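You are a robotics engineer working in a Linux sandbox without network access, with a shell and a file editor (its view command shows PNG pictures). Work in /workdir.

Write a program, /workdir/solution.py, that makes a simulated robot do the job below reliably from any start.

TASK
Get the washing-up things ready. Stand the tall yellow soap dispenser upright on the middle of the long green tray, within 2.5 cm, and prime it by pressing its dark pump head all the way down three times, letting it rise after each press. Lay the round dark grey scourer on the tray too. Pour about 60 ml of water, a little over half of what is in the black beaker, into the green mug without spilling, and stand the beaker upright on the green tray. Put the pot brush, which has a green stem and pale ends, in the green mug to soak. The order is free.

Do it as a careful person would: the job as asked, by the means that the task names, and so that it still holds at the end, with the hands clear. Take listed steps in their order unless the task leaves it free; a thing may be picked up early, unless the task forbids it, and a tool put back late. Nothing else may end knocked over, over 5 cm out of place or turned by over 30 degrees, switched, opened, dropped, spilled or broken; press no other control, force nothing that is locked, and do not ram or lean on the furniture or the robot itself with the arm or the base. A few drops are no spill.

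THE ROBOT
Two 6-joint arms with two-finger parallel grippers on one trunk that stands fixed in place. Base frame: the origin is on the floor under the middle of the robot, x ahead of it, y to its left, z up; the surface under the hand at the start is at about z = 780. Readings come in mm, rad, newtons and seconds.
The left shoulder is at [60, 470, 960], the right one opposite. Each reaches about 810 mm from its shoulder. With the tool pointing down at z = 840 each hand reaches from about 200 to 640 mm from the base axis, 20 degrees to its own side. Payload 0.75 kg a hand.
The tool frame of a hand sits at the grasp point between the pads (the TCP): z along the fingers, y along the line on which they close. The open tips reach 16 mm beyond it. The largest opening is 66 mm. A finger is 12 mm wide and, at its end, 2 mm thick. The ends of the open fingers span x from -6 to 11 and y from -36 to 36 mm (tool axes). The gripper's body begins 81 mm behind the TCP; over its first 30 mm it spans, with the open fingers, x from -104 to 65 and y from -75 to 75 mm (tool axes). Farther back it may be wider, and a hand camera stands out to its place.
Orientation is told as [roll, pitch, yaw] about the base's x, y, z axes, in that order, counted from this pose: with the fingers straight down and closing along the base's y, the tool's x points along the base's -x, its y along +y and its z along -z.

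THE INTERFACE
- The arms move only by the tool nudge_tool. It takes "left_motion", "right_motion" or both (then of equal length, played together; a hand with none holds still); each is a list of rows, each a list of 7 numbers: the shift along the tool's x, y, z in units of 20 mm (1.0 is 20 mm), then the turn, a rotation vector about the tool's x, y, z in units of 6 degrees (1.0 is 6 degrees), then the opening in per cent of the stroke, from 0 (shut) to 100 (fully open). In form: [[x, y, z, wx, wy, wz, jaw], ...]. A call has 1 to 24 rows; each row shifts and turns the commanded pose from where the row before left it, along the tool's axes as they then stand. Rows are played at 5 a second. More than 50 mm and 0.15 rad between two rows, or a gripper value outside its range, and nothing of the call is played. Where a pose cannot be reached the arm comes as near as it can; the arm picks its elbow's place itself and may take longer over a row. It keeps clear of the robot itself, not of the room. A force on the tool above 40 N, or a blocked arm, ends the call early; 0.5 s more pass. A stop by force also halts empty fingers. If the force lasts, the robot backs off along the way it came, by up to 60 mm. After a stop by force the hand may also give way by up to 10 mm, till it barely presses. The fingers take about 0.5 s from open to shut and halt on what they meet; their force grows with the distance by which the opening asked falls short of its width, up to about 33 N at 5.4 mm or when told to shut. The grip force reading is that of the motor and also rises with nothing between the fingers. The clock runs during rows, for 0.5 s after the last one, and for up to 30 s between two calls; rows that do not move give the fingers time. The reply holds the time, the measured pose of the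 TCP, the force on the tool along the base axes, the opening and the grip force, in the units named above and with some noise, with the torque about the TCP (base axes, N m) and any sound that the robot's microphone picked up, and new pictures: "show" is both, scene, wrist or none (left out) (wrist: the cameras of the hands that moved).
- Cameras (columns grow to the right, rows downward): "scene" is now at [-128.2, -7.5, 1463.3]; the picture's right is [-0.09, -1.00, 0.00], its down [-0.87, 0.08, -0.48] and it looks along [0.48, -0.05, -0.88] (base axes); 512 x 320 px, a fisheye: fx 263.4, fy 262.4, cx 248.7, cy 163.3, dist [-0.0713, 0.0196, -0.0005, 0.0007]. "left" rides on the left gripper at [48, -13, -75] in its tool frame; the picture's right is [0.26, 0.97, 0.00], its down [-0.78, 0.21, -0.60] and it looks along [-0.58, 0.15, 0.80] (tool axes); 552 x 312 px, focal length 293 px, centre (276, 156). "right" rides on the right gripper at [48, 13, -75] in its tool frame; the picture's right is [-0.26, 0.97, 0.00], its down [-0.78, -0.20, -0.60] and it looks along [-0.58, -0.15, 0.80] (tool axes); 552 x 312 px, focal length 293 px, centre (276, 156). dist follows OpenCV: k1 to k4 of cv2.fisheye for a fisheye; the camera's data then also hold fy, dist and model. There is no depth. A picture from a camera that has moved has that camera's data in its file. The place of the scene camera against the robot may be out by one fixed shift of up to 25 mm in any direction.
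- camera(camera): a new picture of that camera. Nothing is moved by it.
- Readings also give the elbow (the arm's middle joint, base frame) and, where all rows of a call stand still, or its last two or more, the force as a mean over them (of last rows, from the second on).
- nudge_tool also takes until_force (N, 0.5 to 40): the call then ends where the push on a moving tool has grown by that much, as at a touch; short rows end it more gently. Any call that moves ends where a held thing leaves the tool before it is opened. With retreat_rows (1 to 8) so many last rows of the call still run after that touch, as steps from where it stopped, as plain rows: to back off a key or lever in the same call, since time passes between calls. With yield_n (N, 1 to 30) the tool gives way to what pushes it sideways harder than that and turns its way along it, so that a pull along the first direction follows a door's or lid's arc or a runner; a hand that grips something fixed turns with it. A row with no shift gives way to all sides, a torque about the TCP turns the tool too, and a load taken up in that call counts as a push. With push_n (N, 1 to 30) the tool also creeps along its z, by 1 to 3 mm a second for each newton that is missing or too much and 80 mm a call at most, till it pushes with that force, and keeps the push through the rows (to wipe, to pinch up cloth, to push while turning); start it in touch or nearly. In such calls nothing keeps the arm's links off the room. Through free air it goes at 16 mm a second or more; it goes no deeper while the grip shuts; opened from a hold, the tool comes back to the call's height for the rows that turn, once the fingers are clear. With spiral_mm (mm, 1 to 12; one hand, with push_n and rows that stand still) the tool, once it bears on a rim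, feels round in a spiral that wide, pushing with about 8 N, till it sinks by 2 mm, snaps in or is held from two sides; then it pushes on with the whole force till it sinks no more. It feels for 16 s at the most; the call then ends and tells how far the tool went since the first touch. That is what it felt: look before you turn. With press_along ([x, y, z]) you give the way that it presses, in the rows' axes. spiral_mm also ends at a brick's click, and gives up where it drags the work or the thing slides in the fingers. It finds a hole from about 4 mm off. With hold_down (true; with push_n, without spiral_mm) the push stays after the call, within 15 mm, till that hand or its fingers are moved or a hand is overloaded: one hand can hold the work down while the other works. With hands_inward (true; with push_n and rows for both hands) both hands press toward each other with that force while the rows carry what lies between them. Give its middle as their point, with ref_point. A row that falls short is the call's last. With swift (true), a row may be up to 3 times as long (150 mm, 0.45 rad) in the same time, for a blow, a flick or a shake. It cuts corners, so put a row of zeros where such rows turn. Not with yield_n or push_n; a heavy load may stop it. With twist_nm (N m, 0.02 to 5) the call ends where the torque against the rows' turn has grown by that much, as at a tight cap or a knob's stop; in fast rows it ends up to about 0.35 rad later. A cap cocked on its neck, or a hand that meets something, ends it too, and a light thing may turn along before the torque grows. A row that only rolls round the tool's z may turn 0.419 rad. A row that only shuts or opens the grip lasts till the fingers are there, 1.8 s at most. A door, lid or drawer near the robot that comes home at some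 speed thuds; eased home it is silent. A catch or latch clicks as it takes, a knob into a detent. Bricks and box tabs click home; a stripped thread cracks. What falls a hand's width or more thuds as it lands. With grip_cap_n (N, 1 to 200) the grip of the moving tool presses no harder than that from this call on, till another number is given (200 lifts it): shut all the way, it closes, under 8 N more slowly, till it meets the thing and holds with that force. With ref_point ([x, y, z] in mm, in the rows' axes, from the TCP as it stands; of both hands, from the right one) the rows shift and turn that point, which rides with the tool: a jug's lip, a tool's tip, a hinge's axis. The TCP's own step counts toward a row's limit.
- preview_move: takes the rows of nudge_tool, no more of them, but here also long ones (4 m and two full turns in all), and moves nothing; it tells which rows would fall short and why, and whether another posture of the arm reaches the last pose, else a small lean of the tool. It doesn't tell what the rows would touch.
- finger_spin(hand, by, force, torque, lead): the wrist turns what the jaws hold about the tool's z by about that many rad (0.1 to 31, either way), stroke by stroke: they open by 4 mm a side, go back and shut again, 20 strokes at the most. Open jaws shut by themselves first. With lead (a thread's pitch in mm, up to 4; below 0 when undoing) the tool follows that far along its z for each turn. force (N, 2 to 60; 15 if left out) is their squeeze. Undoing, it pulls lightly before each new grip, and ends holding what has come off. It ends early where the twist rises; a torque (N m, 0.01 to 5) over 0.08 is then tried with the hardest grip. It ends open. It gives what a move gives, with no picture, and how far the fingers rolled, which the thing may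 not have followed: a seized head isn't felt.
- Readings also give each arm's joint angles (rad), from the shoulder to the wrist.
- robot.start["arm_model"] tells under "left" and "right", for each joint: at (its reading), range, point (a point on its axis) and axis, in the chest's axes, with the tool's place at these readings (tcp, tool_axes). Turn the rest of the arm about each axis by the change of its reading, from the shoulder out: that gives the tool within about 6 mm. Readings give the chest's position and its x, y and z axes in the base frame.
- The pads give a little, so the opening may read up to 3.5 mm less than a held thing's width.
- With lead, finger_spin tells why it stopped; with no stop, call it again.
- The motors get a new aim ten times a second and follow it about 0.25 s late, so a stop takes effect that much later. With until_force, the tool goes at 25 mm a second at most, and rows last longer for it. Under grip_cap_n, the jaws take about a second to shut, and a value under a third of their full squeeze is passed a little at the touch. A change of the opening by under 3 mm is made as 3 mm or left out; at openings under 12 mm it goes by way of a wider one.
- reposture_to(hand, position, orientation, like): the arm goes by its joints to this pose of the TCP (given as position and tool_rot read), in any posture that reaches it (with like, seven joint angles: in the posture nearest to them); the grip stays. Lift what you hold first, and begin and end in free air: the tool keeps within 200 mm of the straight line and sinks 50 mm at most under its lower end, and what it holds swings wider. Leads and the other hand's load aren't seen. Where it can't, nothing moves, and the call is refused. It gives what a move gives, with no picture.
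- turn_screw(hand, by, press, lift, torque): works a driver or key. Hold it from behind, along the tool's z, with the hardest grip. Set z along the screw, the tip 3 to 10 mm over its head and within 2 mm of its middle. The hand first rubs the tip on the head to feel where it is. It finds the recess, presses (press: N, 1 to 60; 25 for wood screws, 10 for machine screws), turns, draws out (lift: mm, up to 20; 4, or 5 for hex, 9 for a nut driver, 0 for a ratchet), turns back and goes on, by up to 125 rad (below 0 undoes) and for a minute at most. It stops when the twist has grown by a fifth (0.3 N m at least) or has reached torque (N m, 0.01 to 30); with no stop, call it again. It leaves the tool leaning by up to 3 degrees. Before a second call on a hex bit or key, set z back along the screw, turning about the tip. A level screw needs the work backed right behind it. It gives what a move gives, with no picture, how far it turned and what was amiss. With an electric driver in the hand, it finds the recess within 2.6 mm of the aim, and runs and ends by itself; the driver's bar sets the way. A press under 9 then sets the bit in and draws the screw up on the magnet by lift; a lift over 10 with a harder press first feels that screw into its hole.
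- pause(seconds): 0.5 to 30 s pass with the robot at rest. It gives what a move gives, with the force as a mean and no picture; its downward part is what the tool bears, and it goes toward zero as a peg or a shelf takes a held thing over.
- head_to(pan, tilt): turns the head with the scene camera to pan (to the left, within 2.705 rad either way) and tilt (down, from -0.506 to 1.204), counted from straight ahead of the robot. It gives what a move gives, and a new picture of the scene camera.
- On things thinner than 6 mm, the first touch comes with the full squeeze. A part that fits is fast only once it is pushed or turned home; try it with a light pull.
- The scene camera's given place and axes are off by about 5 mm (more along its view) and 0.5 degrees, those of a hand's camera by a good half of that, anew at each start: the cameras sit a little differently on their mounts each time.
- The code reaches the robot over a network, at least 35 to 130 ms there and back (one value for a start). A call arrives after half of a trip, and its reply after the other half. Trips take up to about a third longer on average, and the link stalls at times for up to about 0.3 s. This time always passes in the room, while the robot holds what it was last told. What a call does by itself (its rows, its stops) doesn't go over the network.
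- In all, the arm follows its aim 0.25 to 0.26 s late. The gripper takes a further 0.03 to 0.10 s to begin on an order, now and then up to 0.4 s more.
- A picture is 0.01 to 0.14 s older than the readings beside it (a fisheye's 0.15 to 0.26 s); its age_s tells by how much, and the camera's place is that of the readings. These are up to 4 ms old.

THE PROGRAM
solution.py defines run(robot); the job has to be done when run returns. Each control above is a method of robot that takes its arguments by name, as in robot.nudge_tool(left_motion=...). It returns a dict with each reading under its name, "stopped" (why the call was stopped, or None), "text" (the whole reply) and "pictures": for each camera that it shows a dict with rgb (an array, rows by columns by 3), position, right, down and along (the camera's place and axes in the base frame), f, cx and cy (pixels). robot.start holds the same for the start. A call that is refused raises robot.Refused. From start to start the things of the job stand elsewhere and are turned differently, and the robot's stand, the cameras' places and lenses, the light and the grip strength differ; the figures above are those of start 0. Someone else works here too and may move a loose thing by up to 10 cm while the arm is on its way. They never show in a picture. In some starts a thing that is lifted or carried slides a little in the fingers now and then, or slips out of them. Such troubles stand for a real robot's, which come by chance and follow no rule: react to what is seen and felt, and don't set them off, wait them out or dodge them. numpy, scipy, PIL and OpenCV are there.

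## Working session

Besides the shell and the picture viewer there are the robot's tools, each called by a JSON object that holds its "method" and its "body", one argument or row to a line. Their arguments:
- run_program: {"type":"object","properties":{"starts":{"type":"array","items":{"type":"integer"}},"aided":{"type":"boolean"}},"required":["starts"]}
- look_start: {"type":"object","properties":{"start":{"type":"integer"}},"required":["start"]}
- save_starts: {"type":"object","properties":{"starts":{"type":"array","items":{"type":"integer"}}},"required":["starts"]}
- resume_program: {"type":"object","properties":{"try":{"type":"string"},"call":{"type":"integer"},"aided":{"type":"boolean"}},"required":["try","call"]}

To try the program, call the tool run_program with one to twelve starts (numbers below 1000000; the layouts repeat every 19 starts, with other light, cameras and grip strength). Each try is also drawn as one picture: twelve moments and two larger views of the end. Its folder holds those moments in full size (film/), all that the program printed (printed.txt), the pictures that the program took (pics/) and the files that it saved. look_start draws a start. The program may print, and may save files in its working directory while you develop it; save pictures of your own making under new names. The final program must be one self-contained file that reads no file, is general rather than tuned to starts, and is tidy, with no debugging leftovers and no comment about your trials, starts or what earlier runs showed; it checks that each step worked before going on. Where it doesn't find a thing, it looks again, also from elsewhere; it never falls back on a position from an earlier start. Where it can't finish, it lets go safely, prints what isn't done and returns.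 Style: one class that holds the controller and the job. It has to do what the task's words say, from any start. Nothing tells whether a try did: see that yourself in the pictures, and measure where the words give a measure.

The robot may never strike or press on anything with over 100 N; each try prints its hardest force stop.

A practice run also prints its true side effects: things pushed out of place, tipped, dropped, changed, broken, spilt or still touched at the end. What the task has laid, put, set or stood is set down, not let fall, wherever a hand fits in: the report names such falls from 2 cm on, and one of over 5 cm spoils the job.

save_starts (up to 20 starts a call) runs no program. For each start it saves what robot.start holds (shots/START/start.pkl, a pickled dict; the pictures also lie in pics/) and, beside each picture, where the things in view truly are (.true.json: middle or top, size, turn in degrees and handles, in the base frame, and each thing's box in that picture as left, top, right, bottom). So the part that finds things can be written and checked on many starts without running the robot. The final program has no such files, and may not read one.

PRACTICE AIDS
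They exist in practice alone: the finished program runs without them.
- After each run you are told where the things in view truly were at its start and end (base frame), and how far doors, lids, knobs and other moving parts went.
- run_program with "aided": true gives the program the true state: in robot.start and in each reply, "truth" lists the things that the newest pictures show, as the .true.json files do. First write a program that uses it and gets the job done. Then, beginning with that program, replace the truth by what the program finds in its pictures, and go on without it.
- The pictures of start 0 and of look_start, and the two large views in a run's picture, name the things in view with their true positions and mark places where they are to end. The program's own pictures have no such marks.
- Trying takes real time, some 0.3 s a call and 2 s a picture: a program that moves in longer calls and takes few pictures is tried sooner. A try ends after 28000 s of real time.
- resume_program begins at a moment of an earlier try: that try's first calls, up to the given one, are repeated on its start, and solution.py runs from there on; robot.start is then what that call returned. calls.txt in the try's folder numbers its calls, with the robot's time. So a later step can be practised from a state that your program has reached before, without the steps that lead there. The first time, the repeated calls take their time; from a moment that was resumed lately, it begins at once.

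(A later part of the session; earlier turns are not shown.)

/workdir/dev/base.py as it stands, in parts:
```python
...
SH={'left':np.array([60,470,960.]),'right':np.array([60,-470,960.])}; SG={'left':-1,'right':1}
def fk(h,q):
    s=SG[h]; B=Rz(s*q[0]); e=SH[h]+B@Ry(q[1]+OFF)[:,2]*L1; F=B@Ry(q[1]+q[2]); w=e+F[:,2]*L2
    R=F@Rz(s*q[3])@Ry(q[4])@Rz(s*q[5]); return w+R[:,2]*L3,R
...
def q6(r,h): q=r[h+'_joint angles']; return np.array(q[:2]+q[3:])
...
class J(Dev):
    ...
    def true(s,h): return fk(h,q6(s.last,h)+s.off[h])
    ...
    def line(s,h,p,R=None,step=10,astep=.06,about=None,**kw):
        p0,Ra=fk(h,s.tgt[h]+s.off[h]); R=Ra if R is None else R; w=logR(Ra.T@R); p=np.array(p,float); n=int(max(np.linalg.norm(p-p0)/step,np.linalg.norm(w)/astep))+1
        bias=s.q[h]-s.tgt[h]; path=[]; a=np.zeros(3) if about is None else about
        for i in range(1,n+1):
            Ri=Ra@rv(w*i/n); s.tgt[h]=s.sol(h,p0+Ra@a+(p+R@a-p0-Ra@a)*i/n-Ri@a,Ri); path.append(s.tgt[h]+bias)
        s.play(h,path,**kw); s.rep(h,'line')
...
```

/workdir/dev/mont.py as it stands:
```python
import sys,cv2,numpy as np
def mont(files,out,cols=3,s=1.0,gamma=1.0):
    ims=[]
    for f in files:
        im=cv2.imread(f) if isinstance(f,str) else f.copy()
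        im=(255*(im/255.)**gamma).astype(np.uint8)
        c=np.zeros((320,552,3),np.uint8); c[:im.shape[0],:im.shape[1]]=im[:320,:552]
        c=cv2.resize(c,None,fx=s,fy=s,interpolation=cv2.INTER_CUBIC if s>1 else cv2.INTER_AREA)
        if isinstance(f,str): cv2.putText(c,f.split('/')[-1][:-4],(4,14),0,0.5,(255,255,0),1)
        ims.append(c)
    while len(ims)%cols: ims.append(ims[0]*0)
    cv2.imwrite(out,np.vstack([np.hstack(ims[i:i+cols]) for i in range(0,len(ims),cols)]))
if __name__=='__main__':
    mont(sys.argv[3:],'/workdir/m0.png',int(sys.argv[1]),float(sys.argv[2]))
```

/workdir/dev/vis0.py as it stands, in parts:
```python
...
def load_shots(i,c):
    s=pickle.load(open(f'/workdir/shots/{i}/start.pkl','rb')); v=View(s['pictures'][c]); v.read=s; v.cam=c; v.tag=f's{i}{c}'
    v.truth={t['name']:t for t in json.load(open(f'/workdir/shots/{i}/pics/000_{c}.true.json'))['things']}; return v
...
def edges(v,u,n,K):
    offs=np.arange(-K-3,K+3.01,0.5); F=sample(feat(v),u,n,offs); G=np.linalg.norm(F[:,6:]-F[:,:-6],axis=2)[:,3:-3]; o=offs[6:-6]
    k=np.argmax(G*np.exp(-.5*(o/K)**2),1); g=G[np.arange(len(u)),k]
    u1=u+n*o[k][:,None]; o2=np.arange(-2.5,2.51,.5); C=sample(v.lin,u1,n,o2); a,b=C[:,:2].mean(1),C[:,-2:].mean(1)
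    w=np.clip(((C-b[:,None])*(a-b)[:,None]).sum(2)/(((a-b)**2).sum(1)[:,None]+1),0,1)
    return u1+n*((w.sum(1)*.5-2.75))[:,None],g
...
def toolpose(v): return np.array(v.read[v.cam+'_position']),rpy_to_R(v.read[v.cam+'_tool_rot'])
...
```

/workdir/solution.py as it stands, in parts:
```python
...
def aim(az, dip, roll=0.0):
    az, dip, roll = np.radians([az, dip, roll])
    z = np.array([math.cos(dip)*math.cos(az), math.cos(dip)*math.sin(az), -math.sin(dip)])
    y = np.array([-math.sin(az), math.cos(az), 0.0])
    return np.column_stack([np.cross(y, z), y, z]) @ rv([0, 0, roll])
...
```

```bash
cd /workdir; cat > dev/a6.py <<'E'
import sys,pickle; sys.path.insert(0,'/workdir/dev')
from base import *
D=pickle.load(open('/workdir/runs/012_start0/data.pkl','rb'))
for h in SH:
    E=[d for d in D if d['h']==h and d['load']<2]
    for j in range(6):
        for s in(1,-1):
            out=[]
            for d in E:
                x=np.degrees(d['r'][j]-d['r0'][j]); y=np.degrees(d['r'][j]-d['path'][-1][j]); P=np.vstack([d['q0'],d['path']])[:,j]
                if x*s>0.25 and (P[-1]-P[-2])*s>0: out.append((round(np.hypot(*(fk(h,d['r'])[0]-SH[h])[:2])/10),round(y,1),d['load']))
            y=np.array([o[1] for o in out]); print(h,'q%d'%(j+1),s,'n',len(y),'med %.2f sd %.2f'%(np.median(y),y.std()), ' '.join(f'{a}:{b}{"L"*c}' for a,b,c in sorted(out)) if j in(1,2) else '')
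E
python3 dev/a6.py
```

```text
left q1 1 n 7 med -0.30 sd 0.17 
left q1 -1 n 4 med -0.80 sd 0.73 
left q2 1 n 13 med 0.00 sd 0.35 34:-0.6 41:-0.5 41:-0.4 48:-0.5 67:-0.6 67:-0.1L 68:0.0L 68:0.1L 68:0.1L 68:0.2L 68:0.2L 68:0.2L 68:0.5L
left q2 -1 n 7 med 1.80 sd 0.59 23:0.5 24:0.8 48:1.9L 48:2.2L 59:1.5 60:2.0 67:1.8
left q3 1 n 12 med -0.20 sd 0.36 23:-0.3 24:0.5 34:-0.3 60:-1.0 67:-0.2 68:-0.4L 68:-0.3L 68:-0.2L 68:-0.1L 68:-0.0L 68:-0.0L 68:0.3L
left q3 -1 n 10 med 0.75 sd 0.21 41:0.6 41:0.7 42:0.5 48:0.6 48:0.8L 48:0.9 59:1.0 67:1.0 67:1.2L 68:0.7L
left q4 1 n 19 med -0.30 sd 0.56 
left q4 -1 n 8 med 0.50 sd 0.54 
left q5 1 n 10 med -0.25 sd 0.21 
left q5 -1 n 10 med 0.35 sd 0.37 
left q6 1 n 9 med -0.20 sd 0.67 
left q6 -1 n 22 med 0.50 sd 0.51 
right q1 1 n 5 med 0.00 sd 0.17 
right q1 -1 n 5 med 0.30 sd 0.13 
right q2 1 n 18 med 0.20 sd 0.35 29:-0.4 29:-0.4 29:-0.3 30:-0.3 49:-0.2 49:-0.1 50:0.2 50:0.2 50:0.3 50:0.4 50:0.5 50:0.5 50:0.5 51:0.0 51:0.5 53:-0.1 68:0.3 68:0.7
right q2 -1 n 5 med 2.30 sd 0.56 30:1.1 30:1.6 50:2.4 53:2.3 62:2.6
right q3 1 n 17 med -0.80 sd 0.33 29:-0.4 29:-0.4 30:-0.4 30:-0.3 49:-0.6 49:-0.6 50:-1.1 50:-1.1 50:-1.0 50:-1.0 50:-0.8 50:-0.8 50:-0.7 51:-1.1 62:-0.8 68:-1.5 68:-1.2
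right q3 -1 n 9 med 0.20 sd 0.37 30:0.6 30:0.7 50:-0.5 50:0.2 51:0.0 51:0.3 53:0.1 53:0.4 68:-0.3
right q4 1 n 15 med -1.00 sd 0.31 
right q4 -1 n 6 med -0.90 sd 0.23 
right q5 1 n 8 med -0.15 sd 0.36 
right q5 -1 n 24 med 0.60 sd 0.29 
right q6 1 n 4 med 0.10 sd 0.22 
right q6 -1 n 14 med 0.60 sd 0.34 
```

```bash
cd /workdir; python3 - <<'E'
import cv2,numpy as np,pickle
L=pickle.load(open('runs/007_start0/log.pkl','rb'))
ims=[]
for k in (0,2,3,5):
    tag,c,r,last=L[k]; im=r['pictures'][c]['rgb'][...,::-1]; im=(255*(im/255.)**0.55).astype(np.uint8); im=cv2.resize(im,None,fx=1.5,fy=1.5,interpolation=cv2.INTER_CUBIC)
    for x in range(0,552,50): cv2.line(im,(int(x*1.5),0),(int(x*1.5),8),(0,255,255)); cv2.putText(im,str(x),(int(x*1.5),20),0,.4,(0,255,255))
    for y in range(0,312,50): cv2.line(im,(0,int(y*1.5)),(8,int(y*1.5)),(0,255,255)); cv2.putText(im,str(y),(10,int(y*1.5)+4),0,.4,(0,255,255))
    ims.append(im); print(last['left_width'])
print({k:v for k,v in r['pictures']['left'].items() if k!='rgb'})
cv2.imwrite('m0.png',np.vstack([np.hstack(ims[:2]),np.hstack(ims[2:])]))
E
```

```text
66.0
40.0
22.9
0.0
{'position': array([ 242.6,  314.1, 1174.6]), 'right': array([ 0.2268,  0.9716, -0.0679]), 'down': array([ 0.7952, -0.1445,  0.589 ]), 'along': array([ 0.5624, -0.1875, -0.8054]), 'f': 292.9, 'cx': 276.0, 'cy': 156.0, 'age_s': 0.092}
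```

View /workdir/m0.png

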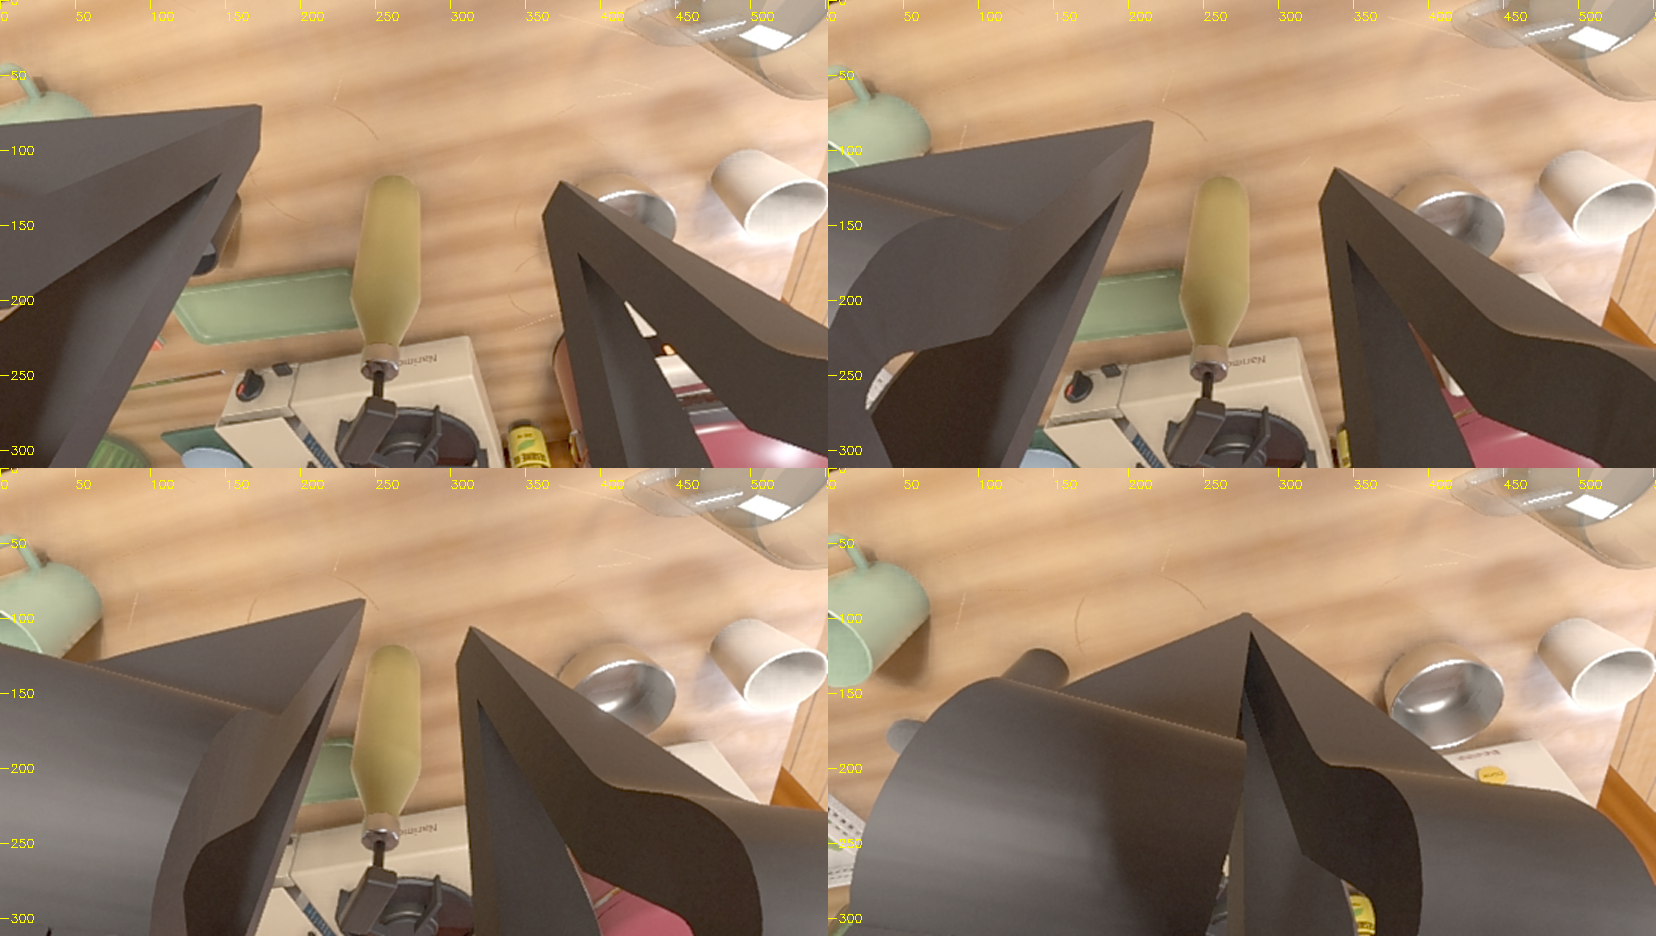

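```bash
cd /workdir; cat > dev/a7.py <<'E'
import sys,pickle; sys.path.insert(0,'/workdir/dev')
from vis0 import *
LN={'left':[((20,84),(160,70)),((166,112),(70,280)),((382,126),(530,206)),((364,155),(392,295))]}
LN['right']=[tuple((551-x,y) for x,y in l) for l in LN['left']]
def line(v,a,b):
    a,b=np.array(a,float),np.array(b,float); t=(b-a)/np.linalg.norm(b-a); n=np.array([t[1],-t[0]])
    L=np.log(cv2.GaussianBlur(v.rgb.astype(np.float32),(0,0),.7).mean(2)+10); best=None
    s=np.linspace(0,1,60)[:,None]
    for d0 in np.arange(-22,22,1.):
        for d1 in np.arange(-22,22,1.):
            if abs(d0-d1)>18: continue
            u=(a+(b-a)*s+n*(d0+(d1-d0)*s)).astype(np.float32)
            g=cv2.remap(L,(u+1.5*n)[None,:,0].astype(np.float32),(u+1.5*n)[None,:,1].astype(np.float32),1)-cv2.remap(L,(u-1.5*n)[None,:,0].astype(np.float32),(u-1.5*n)[None,:,1].astype(np.float32),1)
            sc=np.clip(g*SGN,-.5,.5).mean()
            if best is None or sc>best[0]: best=(sc,u)
    u=best[1].astype(float); m,g=edges(v,u,np.tile(n,(60,1)),2)
    l=cv2.fitLine(m.astype(np.float32),cv2.DIST_HUBER,0.3,.01,.01)[:,0]; p=(np.array([l[2:],l[2:]+l[:2]*100])+.5-v.c)/v.f
    return np.cross([*p[0],1],[*p[1],1]),best[0]
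out={}
for h in('left','right'):
    rows=[]
    for i in range(19):
        v=load_shots(i,h); p,R=toolpose(v); ls=[]
        for k,(a,b) in enumerate(LN[h]):
            SGN=[1,1,1,-1][k]*(1 if h=='left' else -1); ls.append(line(v,a,b))
        c1=np.cross(ls[0][0],ls[1][0]); c2=np.cross(ls[2][0],ls[3][0])
        rows.append(np.r_[c1[:2]/c1[2]*100,c2[:2]/c2[2]*100]); out[h,i]=[l[0] for l in ls]
        if i<6: print(h,i,'f',v.f[0],'C',R.T@(v.C-p),'along',R.T@v.R[:,2],rows[-1],[round(float(l[1]),2) for l in ls])
    print(h,'median',np.median(rows,0),'sd',np.std(rows,0),'max',np.abs(rows-np.median(rows,0)).max(0))
pickle.dump(out,open('/workdir/dev/flines.pkl','wb'))
E
python3 dev/a7.py
```

```text
left 0 f 292.9 C [ 48.97 -11.96 -74.38] along [-0.58  0.15  0.8 ] [-29.04 -30.21  26.6  -16.36] [0.48, 0.32, 0.5, 0.5]
left 1 f 292.9 C [ 48.85 -12.18 -74.5 ] along [-0.58  0.15  0.8 ] [-28.14 -31.68  26.81 -17.98] [0.44, 0.44, 0.5, 0.5]
left 2 f 292.9 C [ 48.3  -12.2  -74.56] along [-0.58  0.15  0.8 ] [-31.46 -30.4   25.83 -17.68] [0.28, 0.47, 0.5, 0.5]
left 3 f 292.9 C [ 48.79 -13.38 -74.26] along [-0.58  0.15  0.8 ] [-27.99 -28.5   25.38 -15.53] [0.5, 0.29, 0.5, 0.48]
left 4 f 292.9 C [ 48.97 -13.23 -74.48] along [-0.58  0.15  0.8 ] [-31.8  -30.61  25.88 -17.79] [0.5, 0.37, 0.48, 0.5]
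left 5 f 292.9 C [ 48.   -13.66 -74.59] along [-0.58  0.15  0.8 ] [-33.31 -27.68  24.63 -15.1 ] [0.5, 0.42, 0.5, 0.5]
left median [-28.96 -30.21  26.64 -16.36] sd [2.75 1.72 1.34 1.4 ] max [6.08 4.01 3.18 4.39]
right 0 f 292.9 C [ 48.51  11.65 -73.19] along [-0.58 -0.15  0.8 ] [ 21.99 -28.33 -27.8  -15.65] [0.5, 0.19, 0.48, 0.4]
right 1 f 292.9 C [ 48.97  12.15 -73.73] along [-0.58 -0.15  0.8 ] [ 27.89 -31.2  -25.31 -18.23] [0.5, 0.49, 0.48, 0.48]
right 2 f 292.9 C [ 47.79  11.89 -72.97] along [-0.58 -0.15  0.8 ] [ 26.49 -30.05 -24.14 -17.77] [0.38, 0.49, 0.5, 0.39]
right 3 f 292.9 C [ 48.51  12.25 -72.54] along [-0.58 -0.15  0.8 ] [ 27.37 -32.92 -25.09 -20.05] [0.43, 0.45, 0.47, 0.45]
right 4 f 292.9 C [ 47.89  12.25 -73.94] along [-0.58 -0.15  0.8 ] [ 28.07 -27.38 -26.54 -14.53] [0.5, 0.49, 0.36, 0.4]
right 5 f 292.9 C [ 47.17  13.04 -73.49] along [-0.58 -0.15  0.8 ] [ 27.4  -27.1  -24.45 -14.63] [0.43, 0.42, 0.48, 0.43]
right median [ 26.49 -31.03 -26.54 -17.77] sd [2.37 2.54 1.5  1.98] max [4.53 7.05 2.76 4.95]
```

```bash
cd /workdir
python3 - <<'E'
import sys,pickle; sys.path.insert(0,'dev')
from base import *
for i in range(19):
    s=pickle.load(open(f'shots/{i}/start.pkl','rb'))
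    print(i,s['left_position'],s['right_position'],[np.abs(fk(h,q6(s,h))[0]-s[h+'_position']).max().round(1) for h in SH],s['chest position'],np.array(s['left_tool_rot']))
print(s.keys()); print({k:v for k,v in s['pictures']['scene'].items() if k!='rgb'})
E
python3 dev/mont.py 3 1 $(ls runs/012_start0/pics/*_left.png | sed -n '2,4p') $(ls runs/012_start0/pics/*_right.png | sed -n '2,3p;5,6p')  $(ls runs/012_start0/pics/*_left.png | sed -n '7p')
```

```text
0 [266.9, 114.5, 1187.8] [300.6, -470.6, 1158.2] [np.float64(0.4), np.float64(0.3)] [-0.0, -0.1, 960.0] [0.01 0.01 0.  ]
1 [254.6, 140.0, 1188.3] [300.6, -470.1, 1158.1] [np.float64(0.1), np.float64(0.2)] [0.1, -0.1, 960.1] [ 0.01  0.01 -0.  ]
2 [300.4, 470.2, 1158.3] [300.3, -469.8, 1158.0] [np.float64(0.2), np.float64(0.4)] [-0.1, -0.1, 960.0] [0.   0.01 0.  ]
3 [305.1, 180.2, 1188.8] [300.6, -469.7, 1158.4] [np.float64(0.4), np.float64(0.3)] [0.1, -0.1, 960.1] [ 0.01  0.01 -0.  ]
4 [260.3, 129.0, 1188.6] [300.7, -469.8, 1158.2] [np.float64(0.4), np.float64(0.3)] [-0.1, -0.1, 959.9] [0.01 0.01 0.  ]
5 [300.6, 469.7, 1186.1] [300.2, -188.3, 1188.2] [np.float64(0.4), np.float64(0.4)] [-0.1, 0.0, 960.1] [0.   0.01 0.  ]
6 [264.7, 119.0, 1187.9] [300.3, -470.2, 1158.4] [np.float64(0.2), np.float64(0.4)] [0.0, 0.0, 960.1] [ 0.01  0.01 -0.  ]
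7 [300.3, 470.4, 1185.4] [288.1, -206.5, 1189.0] [np.float64(0.2), np.float64(0.5)] [-0.0, -0.0, 960.0] [0.   0.01 0.  ]
8 [278.9, 219.5, 1188.8] [300.5, -469.9, 1158.7] [np.float64(0.4), np.float64(0.2)] [0.0, -0.1, 960.1] [0.01 0.01 0.  ]
9 [296.3, 195.2, 1188.5] [300.4, -470.0, 1159.0] [np.float64(0.6), np.float64(0.1)] [0.1, -0.0, 960.1] [0.01 0.01 0.  ]
10 [301.1, 470.2, 1183.3] [259.8, -130.2, 1188.3] [np.float64(0.4), np.float64(0.2)] [-0.1, 0.1, 959.9] [ 0.    0.01 -0.  ]
11 [300.6, 470.0, 1187.1] [254.5, -139.6, 1188.5] [np.float64(0.5), np.float64(0.4)] [-0.0, 0.2, 960.0] [ 0.    0.01 -0.  ]
12 [268.2, 112.7, 1186.5] [300.8, -470.4, 1158.3] [np.float64(0.3), np.float64(0.2)] [-0.1, 0.0, 959.9] [0.01 0.   0.  ]
13 [299.2, 190.8, 1188.9] [300.5, -469.9, 1158.3] [np.float64(0.2), np.float64(0.3)] [0.0, -0.1, 960.2] [0.01 0.01 0.  ]
14 [300.5, 469.7, 1184.9] [297.2, -192.9, 1188.7] [np.float64(0.3), np.float64(0.4)] [0.1, -0.1, 960.1] [0.   0.01 0.  ]
15 [257.9, 133.4, 1188.5] [300.5, -469.9, 1158.0] [np.float64(0.3), np.float64(0.1)] [-0.1, -0.0, 959.9] [0.01 0.01 0.  ]
16 [300.6, 469.3, 1157.9] [300.4, -470.3, 1158.4] [np.float64(0.2), np.float64(0.5)] [0.1, -0.2, 960.0] [0.   0.01 0.  ]
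17 [258.6, 131.5, 1187.8] [257.1, -135.2, 1188.4] [np.float64(0.5), np.float64(0.3)] [0.1, 0.0, 960.0] [ 0.01  0.01 -0.  ]
18 [264.5, 120.0, 1188.5] [300.5, -470.2, 1157.9] [np.float64(0.4), np.float64(0.2)] [0.1, 0.2, 960.0] [0.01 0.01 0.  ]
dict_keys(['stopped', 'text', 't', 'left_position', 'left_tool_rot', 'left_force', 'left_torque', 'left_width', 'left_grasp_force', 'left_joint angles', 'left_elbow', 'right_position', 'right_tool_rot', 'right_force', 'right_torque', 'right_width', 'right_grasp_force', 'right_joint angles', 'right_elbow', 'chest position', 'chest axes', 'head pan, tilt', 'pictures', 'arm_model'])
{'position': array([-100.3,   44.5, 1518.6]), 'right': array([ 0.39, -0.92,  0.  ]), 'down': array([-0.45, -0.19, -0.87]), 'along': array([ 0.8 ,  0.34, -0.49]), 'f': 263.4, 'cx': 248.7, 'cy': 163.3, 'fy': 262.4, 'dist': array([-0.07,  0.02, -0.  ,  0.  ]), 'model': 'fisheye', 'age_s': 0.183}
```

View /workdir/m0.png

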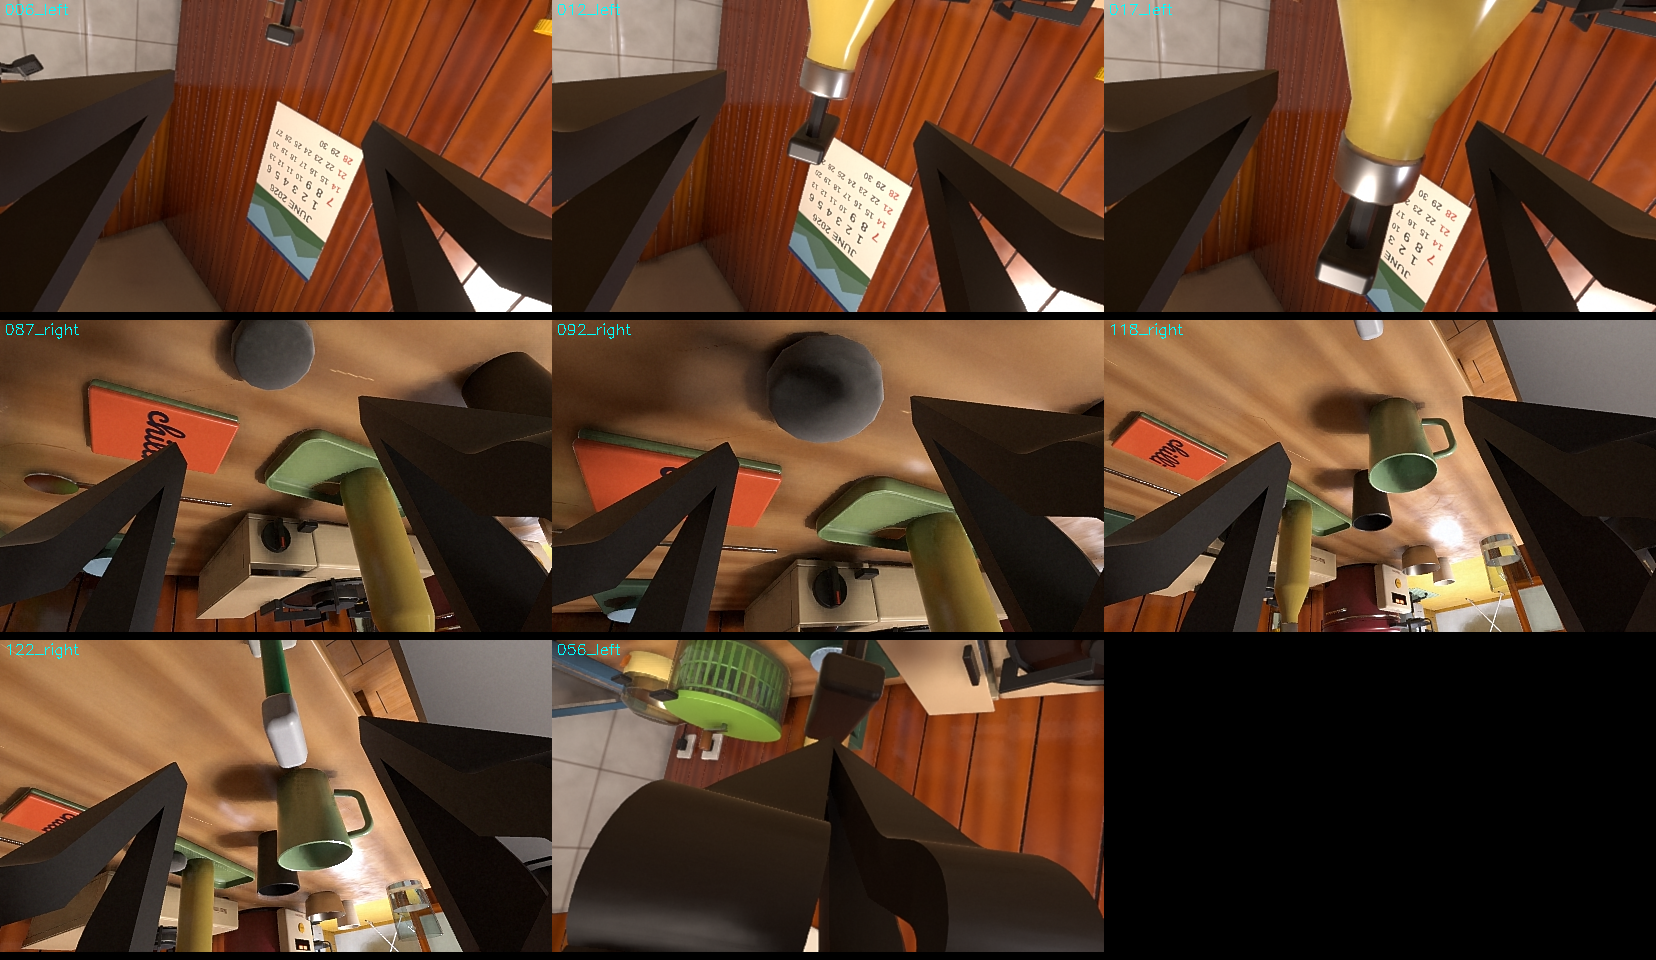

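```bash
cd /workdir; python3 - <<'E'
import json,math,collections
A=collections.defaultdict(dict)
for i in range(19):
    for c in('scene','left','right'):
        for t in json.load(open(f'shots/{i}/pics/000_{c}.true.json'))['things']: A[t['name']][i]=t
for n,v in A.items():
    if n in('soap dispenser','sponge tray','beaker','tea mug','steel scourer','pot brush','soap pump'): continue
    P={tuple(round(x) for x in t['centre'][:2]) for t in v.values()}
    t=list(v.values())[0]; print(n,t.get('size'),round(t['centre'][2]),len(v),P if len(P)<4 else {i:tuple(round(x) for x in t['centre'][:2]) for i,t in v.items()})
E
```

```text
small pot [215.0, 140.0, 75.0] 818 5 {(350, -750), (400, -700)}
floor fan vanes None 990 5 {(12, -686), (12, -736), (62, -736)}
water jug [145.0, 99.0, 130.0] 845 7 {2: (350, 460), 5: (350, 410), 7: (350, 310), 10: (350, 410), 11: (400, 409), 14: (400, 410), 16: (350, 460)}
rice measure [66.0, 63.0, 70.0] 815 4 {(540, 520), (540, 470)}
steel rice bowl [106.0, 101.0, 55.0] 808 2 {(545, 385)}
```

```bash
mkdir -p /workdir/src; cd /workdir; cat > src/p1_head.py <<'E'
"""Get the washing-up things ready.

The places of the things and the errors of the cameras and joints are kept in one Kalman filter,
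which is fed by fitting the things' outlines to every picture. Grasps, set-downs and the pour are
chosen from many candidates by reach and clearance, and are played as joint paths that allow for
the joints' sag and friction. Lengths are in mm and angles in rad.
"""
import itertools
from types import SimpleNamespace

import cv2
import numpy as np
from scipy import ndimage
from scipy.spatial.transform import Rotation

X, Y, Z = range(3)
DEG = np.pi / 180

# The robot.
HANDS = ("left", "right")
SIDE = {"left": 1, "right": -1}
SHOULDER = {"left": np.array([60.0, 470, 960]), "right": np.array([60.0, -470, 960])}
UPPER_ARM, FOREARM, HAND, ELBOW_SET = 305.9, 300.0, 199.7, 0.1967
JOINT_LOW = np.array([-3.054, -1.815, 0.035, -3.054, -1.833, -3.054])
JOINT_HIGH = np.array([3.054, 1.222, 3.107, 3.054, 2.199, 3.054])
FRICTION = np.array([0.2, 0.35, 0.45, 0.3, 0.3, 0.3]) * DEG
SHOULDER_SAG, SHOULDER_FRICTION = 1.1 * DEG, 0.75 * DEG  # at a reach of 500 mm
OPENING = 66.0
HEAD_TILT = 0.82
TIP = np.array([6.0, 0, 16])  # the lower edge of the shut fingertips, in the tool frame
# Balls (x, y, z, radius) in the tool frame that cover the open fingers and the rest of the hand.
FINGER_BALLS = np.array([(x, side * y, z, r) for side in (-1, 1) for x, y, z, r in
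                         [(2, 36, 10, 6), (2, 39, -8, 9), (0, 44, -30, 14), (0, 48, -58, 21)]])
HAND_BALLS = np.array([(0, y, -95, 20) for y in (-58, -30, 0, 30, 58)]
                      + [(-82, 0, -104, 27), (-48, 0, -108, 29), (46, -12, -92, 20), (46, 12, -92, 20),
                         (0, 0, -128, 42), (0, 0, -165, 40), (0, 0, -200, 38)])
# What the open fingers hide from the left hand's camera, in units of its focal length.
FINGER_OUTLINES = [np.array([(-1.2, -0.27), (-0.29, -0.345), (-0.29, -0.16), (-0.89, 0.8), (-1.2, 0.8)]),
                   np.array([(0.31, -0.19), (1.2, 0.26), (1.2, 0.8), (0.37, 0.8), (0.235, -0.05)])]

TABLE = 780.0
WORK_AREA = (190, 740, -580, 500)  # least and most x, least and most y
E
cat > src/p2_geom.py <<'E'


def turn(axis, angle):
    """Homogeneous rotations about a coordinate axis."""
    angle = np.asarray(angle, float)
    out = np.zeros(angle.shape + (4, 4)) + np.eye(4)
    i, j = (axis + 1) % 3, (axis + 2) % 3
    out[..., i, i] = out[..., j, j] = np.cos(angle)
    out[..., j, i] = np.sin(angle)
    out[..., i, j] = -np.sin(angle)
    return out


def shift(x, y=None, z=None):
    """Homogeneous translations, from vectors or from their three components."""
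    offset = np.asarray(x, float) if y is None else np.stack(np.broadcast_arrays(x, y, z), -1)
    out = np.zeros(offset.shape[:-1] + (4, 4)) + np.eye(4)
    out[..., :3, 3] = offset
    return out


def from_vector(vector):
    """Poses from (shift, rotation vector)."""
    out = shift(vector[..., :3])
    out[..., :3, :3] = Rotation.from_rotvec(vector[..., 3:]).as_matrix()
    return out


def to_vector(pose):
    return np.concatenate([pose[..., :3, 3], Rotation.from_matrix(pose[..., :3, :3]).as_rotvec()], -1)


def place_of(pose):
    return pose[..., :3, 3]


def transform(pose, points):
    return points @ np.swapaxes(pose[..., :3, :3], -1, -2) + pose[..., None, :3, 3]


def unit(vector):
    return vector / (np.linalg.norm(vector, axis=-1, keepdims=True) + 1e-9)


def excess(value, limit, scale):
    """Squared overshoot of a limit, in units of scale."""
    return (np.maximum(value - limit, 0) / scale) ** 2


def aimed(point, azimuth, dip):
    """Tool poses at point that close level and point along azimuth, dip below the horizon."""
    return shift(point) @ turn(Z, azimuth) @ turn(Y, np.pi / 2 + np.asarray(dip))


def bearing(hand, point):
    offset = point - SHOULDER[hand]
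    return np.arctan2(offset[..., Y], offset[..., X])


def links(hand, joints):
    """Poses of the elbow, the wrist and the tool."""
    q, sign = np.moveaxis(joints, -1, 0), -SIDE[hand]
    elbow = shift(SHOULDER[hand]) @ turn(Z, sign * q[0]) @ turn(Y, q[1] + ELBOW_SET) @ shift(0, 0, UPPER_ARM)
    wrist = elbow @ turn(Y, q[2] - ELBOW_SET) @ shift(0, 0, FOREARM)
    return elbow, wrist, wrist @ turn(Z, sign * q[3]) @ turn(Y, q[4]) @ turn(Z, sign * q[5]) @ shift(0, 0, HAND)


def forward(hand, joints):
    return links(hand, joints)[2]


def inverse(hand, tool, bend):
    """Joint angles for tool poses, with the wrist bent one way or the other (+1, -1); NaN if too far."""
    wrist = place_of(tool) - HAND * tool[..., :3, Z] - SHOULDER[hand]
    span = np.linalg.norm(wrist, axis=-1)
    waist = np.arctan2(wrist[..., Y], wrist[..., X])
    with np.errstate(invalid="ignore"):
        lean = np.arccos(wrist[..., Z] / span)
        upper = lean - np.arccos((UPPER_ARM ** 2 + span ** 2 - FOREARM ** 2) / (2 * UPPER_ARM * span))
        fore = lean + np.arccos((FOREARM ** 2 + span ** 2 - UPPER_ARM ** 2) / (2 * FOREARM * span))
    rest = turn(Y, -fore) @ turn(Z, -waist) @ tool
    sign = -SIDE[hand]
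    return np.stack(np.broadcast_arrays(
        sign * waist, upper - ELBOW_SET, fore - upper + ELBOW_SET,
        sign * np.arctan2(bend * rest[..., 1, 2], bend * rest[..., 0, 2]),
        bend * np.arccos(np.clip(rest[..., 2, 2], -1, 1)),
        sign * np.arctan2(bend * rest[..., 2, 1], -bend * rest[..., 2, 0])), -1)


def between(start, end, spacing=12.0):
    """Poses along the straight way from start (left out) to end."""
    step = to_vector(np.linalg.inv(start) @ end)
    count = int(max(np.linalg.norm(step[:3]) / spacing, np.linalg.norm(step[3:]) / 0.06)) + 1
    return start @ from_vector(np.outer(np.arange(1, count + 1) / count, step))


def refine(path, spacing):
    """A joint path with points put in, so that no joint steps farther than spacing."""
    pieces = [np.linspace(a, b, int(np.abs(b - a).max() / spacing) + 2)[1:] for a, b in zip(path, path[1:])]
    return np.vstack([path[:1], *pieces])
E
cat > src/p5_move.py <<'E'

    # Moving

    def joints(self, hand):
        """The joint angles as they read."""
        return np.delete(self.readings[hand + "_joint angles"], 2)

    def joint_errors(self, hand):
        return self.state[SLOT[hand]][:6]

    def pose_at(self, hand, joints):
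        """Where the tool truly is when the joints read so."""
        return forward(hand, joints + self.joint_errors(hand))

    def misreading(self, hand, joints, errors):
        """What takes a pose on the hand from where it reads to where it is."""
        return forward(hand, joints + errors) @ np.linalg.inv(forward(hand, joints))

    def read_pose(self, hand):
        roll, pitch, yaw = self.readings[hand + "_tool_rot"]
        return shift(self.readings[hand + "_position"]) @ turn(Z, yaw) @ turn(Y, pitch) @ turn(X, roll) @ turn(Y, np.pi)

    def tool(self, hand):
        return self.misreading(hand, self.joints(hand), self.joint_errors(hand)) @ self.read_pose(hand)

    def solve(self, hand, poses, bend):
        """The joint readings that truly bring the tool to these poses; NaN where none do."""
        joints = inverse(hand, poses, bend) - self.joint_errors(hand)
        joints[~np.all((joints > JOINT_LOW + 0.04) & (joints < JOINT_HIGH - 0.04), -1)] = np.nan
        return joints

    def follow(self, hand, poses, joints):
        """The joint path through poses that goes on from joints without a jump, or None."""
        path = []
        for options in np.stack([self.solve(hand, poses, bend) for bend in (1, -1)], 1):
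            gaps = np.nan_to_num(np.abs(options - joints).max(1), nan=np.inf)
            if gaps.min() > 1.6:
                return None
            joints = options[gaps.argmin()]
            path.append(joints)
        return np.array(path)

    def commands_for(self, hand, path):
        """The commands under which the soft joints follow a path."""
        arm, commands = self.arms[hand], []
        reaches = np.linalg.norm((place_of(forward(hand, path)) - SHOULDER[hand])[:, :2], axis=1) / 500
        for before, joints, reach in zip([self.joints(hand), *path], path, reaches):
            arm.sliding = np.clip(arm.sliding + (joints - before) / (0.2 * DEG), -1, 1)
            command = joints + arm.sliding * (FRICTION + arm.trim[1]) + arm.trim[0]
            command[1] += reach * (arm.sliding[1] * SHOULDER_FRICTION - SHOULDER_SAG)
            commands.append(np.clip(command, JOINT_LOW + 0.01, JOINT_HIGH - 0.01))
        return np.array(commands)

    def send(self, hand, commands, **options):
        """Play joint commands, one a row; tell whether all were played."""
        arm = self.arms[hand]
        limit = 3 if options.get("swift") else 1
        poses = [forward(hand, arm.command)]
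        for start, end in zip([arm.command, *commands], commands):
            step = to_vector(np.linalg.inv(poses[-1]) @ forward(hand, end))
            count = int(max(np.linalg.norm(step[:3]) / 46, np.linalg.norm(step[3:]) / 0.14) / limit) + 1
            poses.extend(forward(hand, np.linspace(start, end, count + 1)[1:]))
        steps = to_vector(np.linalg.inv(poses[:-1]) @ np.array(poses[1:])) / np.repeat([20, 6 * DEG], 3)
        rows = np.column_stack([steps, np.full(len(steps), arm.jaw)]).tolist()
        for first in range(0, len(rows), 24):
            self.readings = self.robot.nudge_tool(**{hand + "_motion": rows[first:first + 24]}, **options)
            if self.readings["stopped"] or any("out of reach" in key for key in self.readings):
                arm.command, arm.sliding = self.joints(hand), np.zeros(6)
                return False
        arm.command = commands[-1]
        return True

    def glide(self, hand, path, pace, free=True):
        """Follow a joint path at pace (mm a row), easing in and out; in free air, learn from the miss."""
        path = refine(np.vstack([self.joints(hand), path]), 0.02)
        poses = forward(hand, path)
        steps = to_vector(np.linalg.inv(poses[:-1]) @ poses[1:])
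        effort = np.max([np.linalg.norm(steps[:, :3], axis=1) / pace,
                         np.linalg.norm(steps[:, 3:], axis=1) / (0.04 + 0.002 * pace),
                         np.abs(np.diff(path, axis=0)).max(1) / 0.13], 0)
        rows = np.r_[0, np.cumsum(effort + 1e-6)]
        marks = np.linspace(0, rows[-1], int(rows[-1] / 19) + 2)
        for start, end in zip(marks, marks[1:]):
            count = int(end - start) + (3 if end - start > 2 else 2)
            speeds = np.minimum(np.minimum(np.arange(count), np.arange(count)[::-1]) + 0.7, 3)
            progress = start + (end - start) * np.cumsum(speeds) / speeds.sum()
            piece = np.column_stack([np.interp(progress, rows, angles) for angles in path.T])
            if not self.send(hand, self.commands_for(hand, piece)):
                return False
        if free:
            arm, miss = self.arms[hand], path[-1] - self.joints(hand)
            if abs(path[-1, 4]) < 10 * DEG:
                miss[[3, 5]] = (miss[3] + miss[5]) / 4
            miss = np.clip(miss, -1.5 * DEG, 1.5 * DEG)
            arm.trim = np.clip(arm.trim + [0.6 * miss, 0.25 * miss * arm.sliding], *TRIM_RANGE)
        return True

    def move_to(self, hand, pose, pace=14, within=None, free=True):
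        """Move straight to a pose; with within, go on correcting till the tool is that near."""
        for _ in range(4):
            path = self.follow(hand, between(self.tool(hand), pose), self.joints(hand))
            if path is None:
                raise Setback(f"the {hand} hand cannot reach its goal")
            played = self.glide(hand, path, pace, free)
            miss = np.linalg.norm(place_of(self.tool(hand)) - place_of(pose))
            if played and (within is None or miss < within):
                return
            if not played and not free:
                break
        if not played or miss > 4 * within:
            raise Setback(f"the {hand} hand is held up")

    def set_jaw(self, hand, width):
        """Open or shut the fingers to a width, and tell the width that they come to."""
        arm = self.arms[hand]
        arm.jaw = float(np.clip(100 * width / OPENING, 0, 100))
        self.send(hand, np.tile(arm.command, (3, 1)))
        return self.readings[hand + "_width"]

    def rest_joints(self, hand):
        return self.solve(hand, aimed([290, 470 * SIDE[hand], TABLE + 400], 0, np.pi / 2), 1)

    def wake(self, hand):
        """Bring an arm to its resting pose, from where its commands are counted."""
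        joints = self.rest_joints(hand)
        pose = forward(hand, joints)
        self.readings = self.robot.reposture_to(hand=hand, position=place_of(pose).tolist(), orientation=[0.0] * 3,
                                                like=np.insert(joints, 2, 0).tolist())
        self.arms[hand].command = joints
E
cat > dev/hdata.py <<'E'

import pickle
SLOT={'left':slice(0,12),'right':slice(12,24)}
TRIM_RANGE=(np.array([[-3*DEG],[-.5*DEG]]),np.array([[3*DEG],[1.5*DEG]]))
class Setback(Exception): pass
def run(robot):
    s=W(); s.robot=robot; s.readings=robot.start; s.state=np.zeros(24); log=[]; moves=[]
    s.arms={h:SimpleNamespace(command=None,sliding=np.zeros(6),trim=np.zeros((2,6)),jaw=100.) for h in HANDS}
    g0=s.glide
    def glide(hand,path,pace,free=True):
        r0=s.joints(hand); ok=g0(hand,path,pace,free); a=s.arms[hand]
        moves.append(dict(h=hand,r0=r0,aim=np.array(path[-1]),r=s.joints(hand),cmd=a.command.copy(),sl=a.sliding.copy(),trim=a.trim.copy(),ok=ok)); return ok
    s.glide=glide
    for h in HANDS: s.wake(h)
    r=robot.head_to(pan=0.0,tilt=HEAD_TILT); s.readings=r; log.append(('scene','scene',r,r))
    T={t['name']:np.array(t['centre'],float) for t in r['truth']}
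    def cam(c,tag): r=robot.camera(camera=c); log.append((tag,c,r,s.readings))
    def view(h,p,dist,el,az,tag,through=None):
        C=np.array([48,-13*SIDE[h],-75.]); ray=unit(np.array([-.58,.1*SIDE[h],.8])) if through is None else unit(np.array([0,0,16.])-C)
        for d in (0,-8,-16,-24):
            P=aimed([0,0,0],bearing(h,p)+az*DEG,(el+d)*DEG+np.arctan2(-ray[0],ray[2])); P=shift(p-P[:3,:3]@(C+ray*dist))@P
            q=s.solve(h,P,1)
            if not np.isnan(q).any() and q[2]>.6: break
        else: return
        up=s.solve(h,shift(0,0,max(0,1110-P[2,3]))@P,1)
        if P[2,3]<1100:
            D=T.get('soap dispenser'); w=P[:3,3]-SHOULDER[h]; u=unit(w[:2]); o=D[:2]-SHOULDER[h][:2]; al=np.clip(o@u,0,np.linalg.norm(w[:2]))
            if np.linalg.norm(o-al*u)<170 or np.linalg.norm(D[:2]-p[:2])<170:
                return view(h,p,dist+25,el,az,tag,through)
        if P[2,3]<1100 and not np.isnan(up).any(): s.glide(h,up[None],35)
        s.glide(h,q[None],35); s.move_to(h,P); cam(h,tag)
        if P[2,3]<1100 and not np.isnan(up).any(): s.glide(h,up[None],35)
    m=lambda *n: np.mean([T[k] for k in n],0)*[1,1,0]+[0,0,800]
    try:
        view('left',m('soap dispenser','beaker','sponge tray'),480,60,0,'survey')
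        view('left',m('tea mug','beaker'),430,62,-25,'survey')
        view('left',m('beaker')+[0,0,50],190,72,0,'level',1)
        cam('scene','arm')
        s.glide('left',s.rest_joints('left')[None],35)
        view('right',m('steel scourer','pot brush','sponge tray'),450,60,0,'survey')
        view('right',m('tea mug','pot brush'),400,62,25,'survey')
        view('right',m('tea mug')+[0,0,50],190,72,0,'level',1)
        view('right',m('pot brush')+[0,0,50],250,55,0,'near',1)
        cam('scene','arm')
    finally:
        pickle.dump(log,open('log.pkl','wb')); pickle.dump(moves,open('moves.pkl','wb'))
E
(cat src/p1_head.py src/p2_geom.py; echo; echo 'class W:'; cat src/p5_move.py dev/hdata.py) > solution.py; python3 -c "
import sys; sys.path.insert(0,'dev'); import solution as s, base, numpy as np
q=np.array([.3,.2,1.4,.5,.8,-.4])
for h in s.HANDS: print(s.forward(h,q)[:3,3]-base.fk(h,q)[0], np.abs(s.forward(h,q)[:3,:3]-base.fk(h,q)[1]).max(), s.inverse(h,s.forward(h,q),1)-q)
print(np.abs(s.aimed([0,0,0],.3,.5)[:3,:3]-base.aim(np.degrees(.3),np.degrees(.5))).max())
"
```

```text
[0. 0. 0.] 0.0 [ 0. -0.  0. -0.  0.  0.]
[0. 0. 0.] 0.0 [ 0. -0.  0. -0.  0.  0.]
1.1102230246251565e-16
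```

{"method": "run_program", "body": {
  "starts": [0],
  "aided": true
}}

```text
start 0: the program ran to its end; ended at 42 s after 33 calls; force stops 0; side effects: none; picture: runs/013_start0/film.png
truly, at the start (base frame, mm): soap dispenser middle [476.0, 229.0, 887.0], turned 54.0 degrees; sponge tray middle [587.0, 39.0, 788.0], turned -96.0 degrees; soap pump middle [490.0, 219.0, 1024.0], slid to -0.0 (shut 0.0, open 14.0); steel scourer middle [471.0, -138.0, 793.0], turned 129.0 degrees; beaker middle [431.0, 49.0, 823.0], turned -144.0 degrees; tea mug middle [306.0, -39.0, 828.0], turned 158.0 degrees; pot brush middle [238.0, -229.0, 839.0], turned -111.0 degrees; small pot middle [350.0, -750.0, 818.0], turned -90.0 degrees
truly, at the end (base frame, mm): soap dispenser middle [476.0, 229.0, 887.0], turned 54.0 degrees; sponge tray middle [587.0, 39.0, 788.0], turned -96.0 degrees; soap pump middle [490.0, 219.0, 1024.0], slid to -0.0 (shut 0.0, open 14.0); steel scourer middle [471.0, -138.0, 793.0], turned 129.0 degrees; beaker middle [431.0, 49.0, 823.0], turned -144.0 degrees; tea mug middle [306.0, -39.0, 828.0], turned 158.0 degrees; pot brush middle [238.0, -229.0, 839.0], turned -111.0 degrees; water jug middle [350.0, 510.0, 845.0], turned -90.0 degrees
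truly, parts that move: soap pump slides from 0 (shut) to 14 (open) mm: -0 at the start, -0 to -0 on the way, -0 at the end; cartridge lock lever slides from 0 (shut) to 28 (open) mm: 27.7 at the start, 27.7 to 27.7 on the way, 27.7 at the end; table stove knob turns from 0 (shut) to 150 (open) degrees: 0 at the start, 0 to 0 on the way, 0 at the end
```

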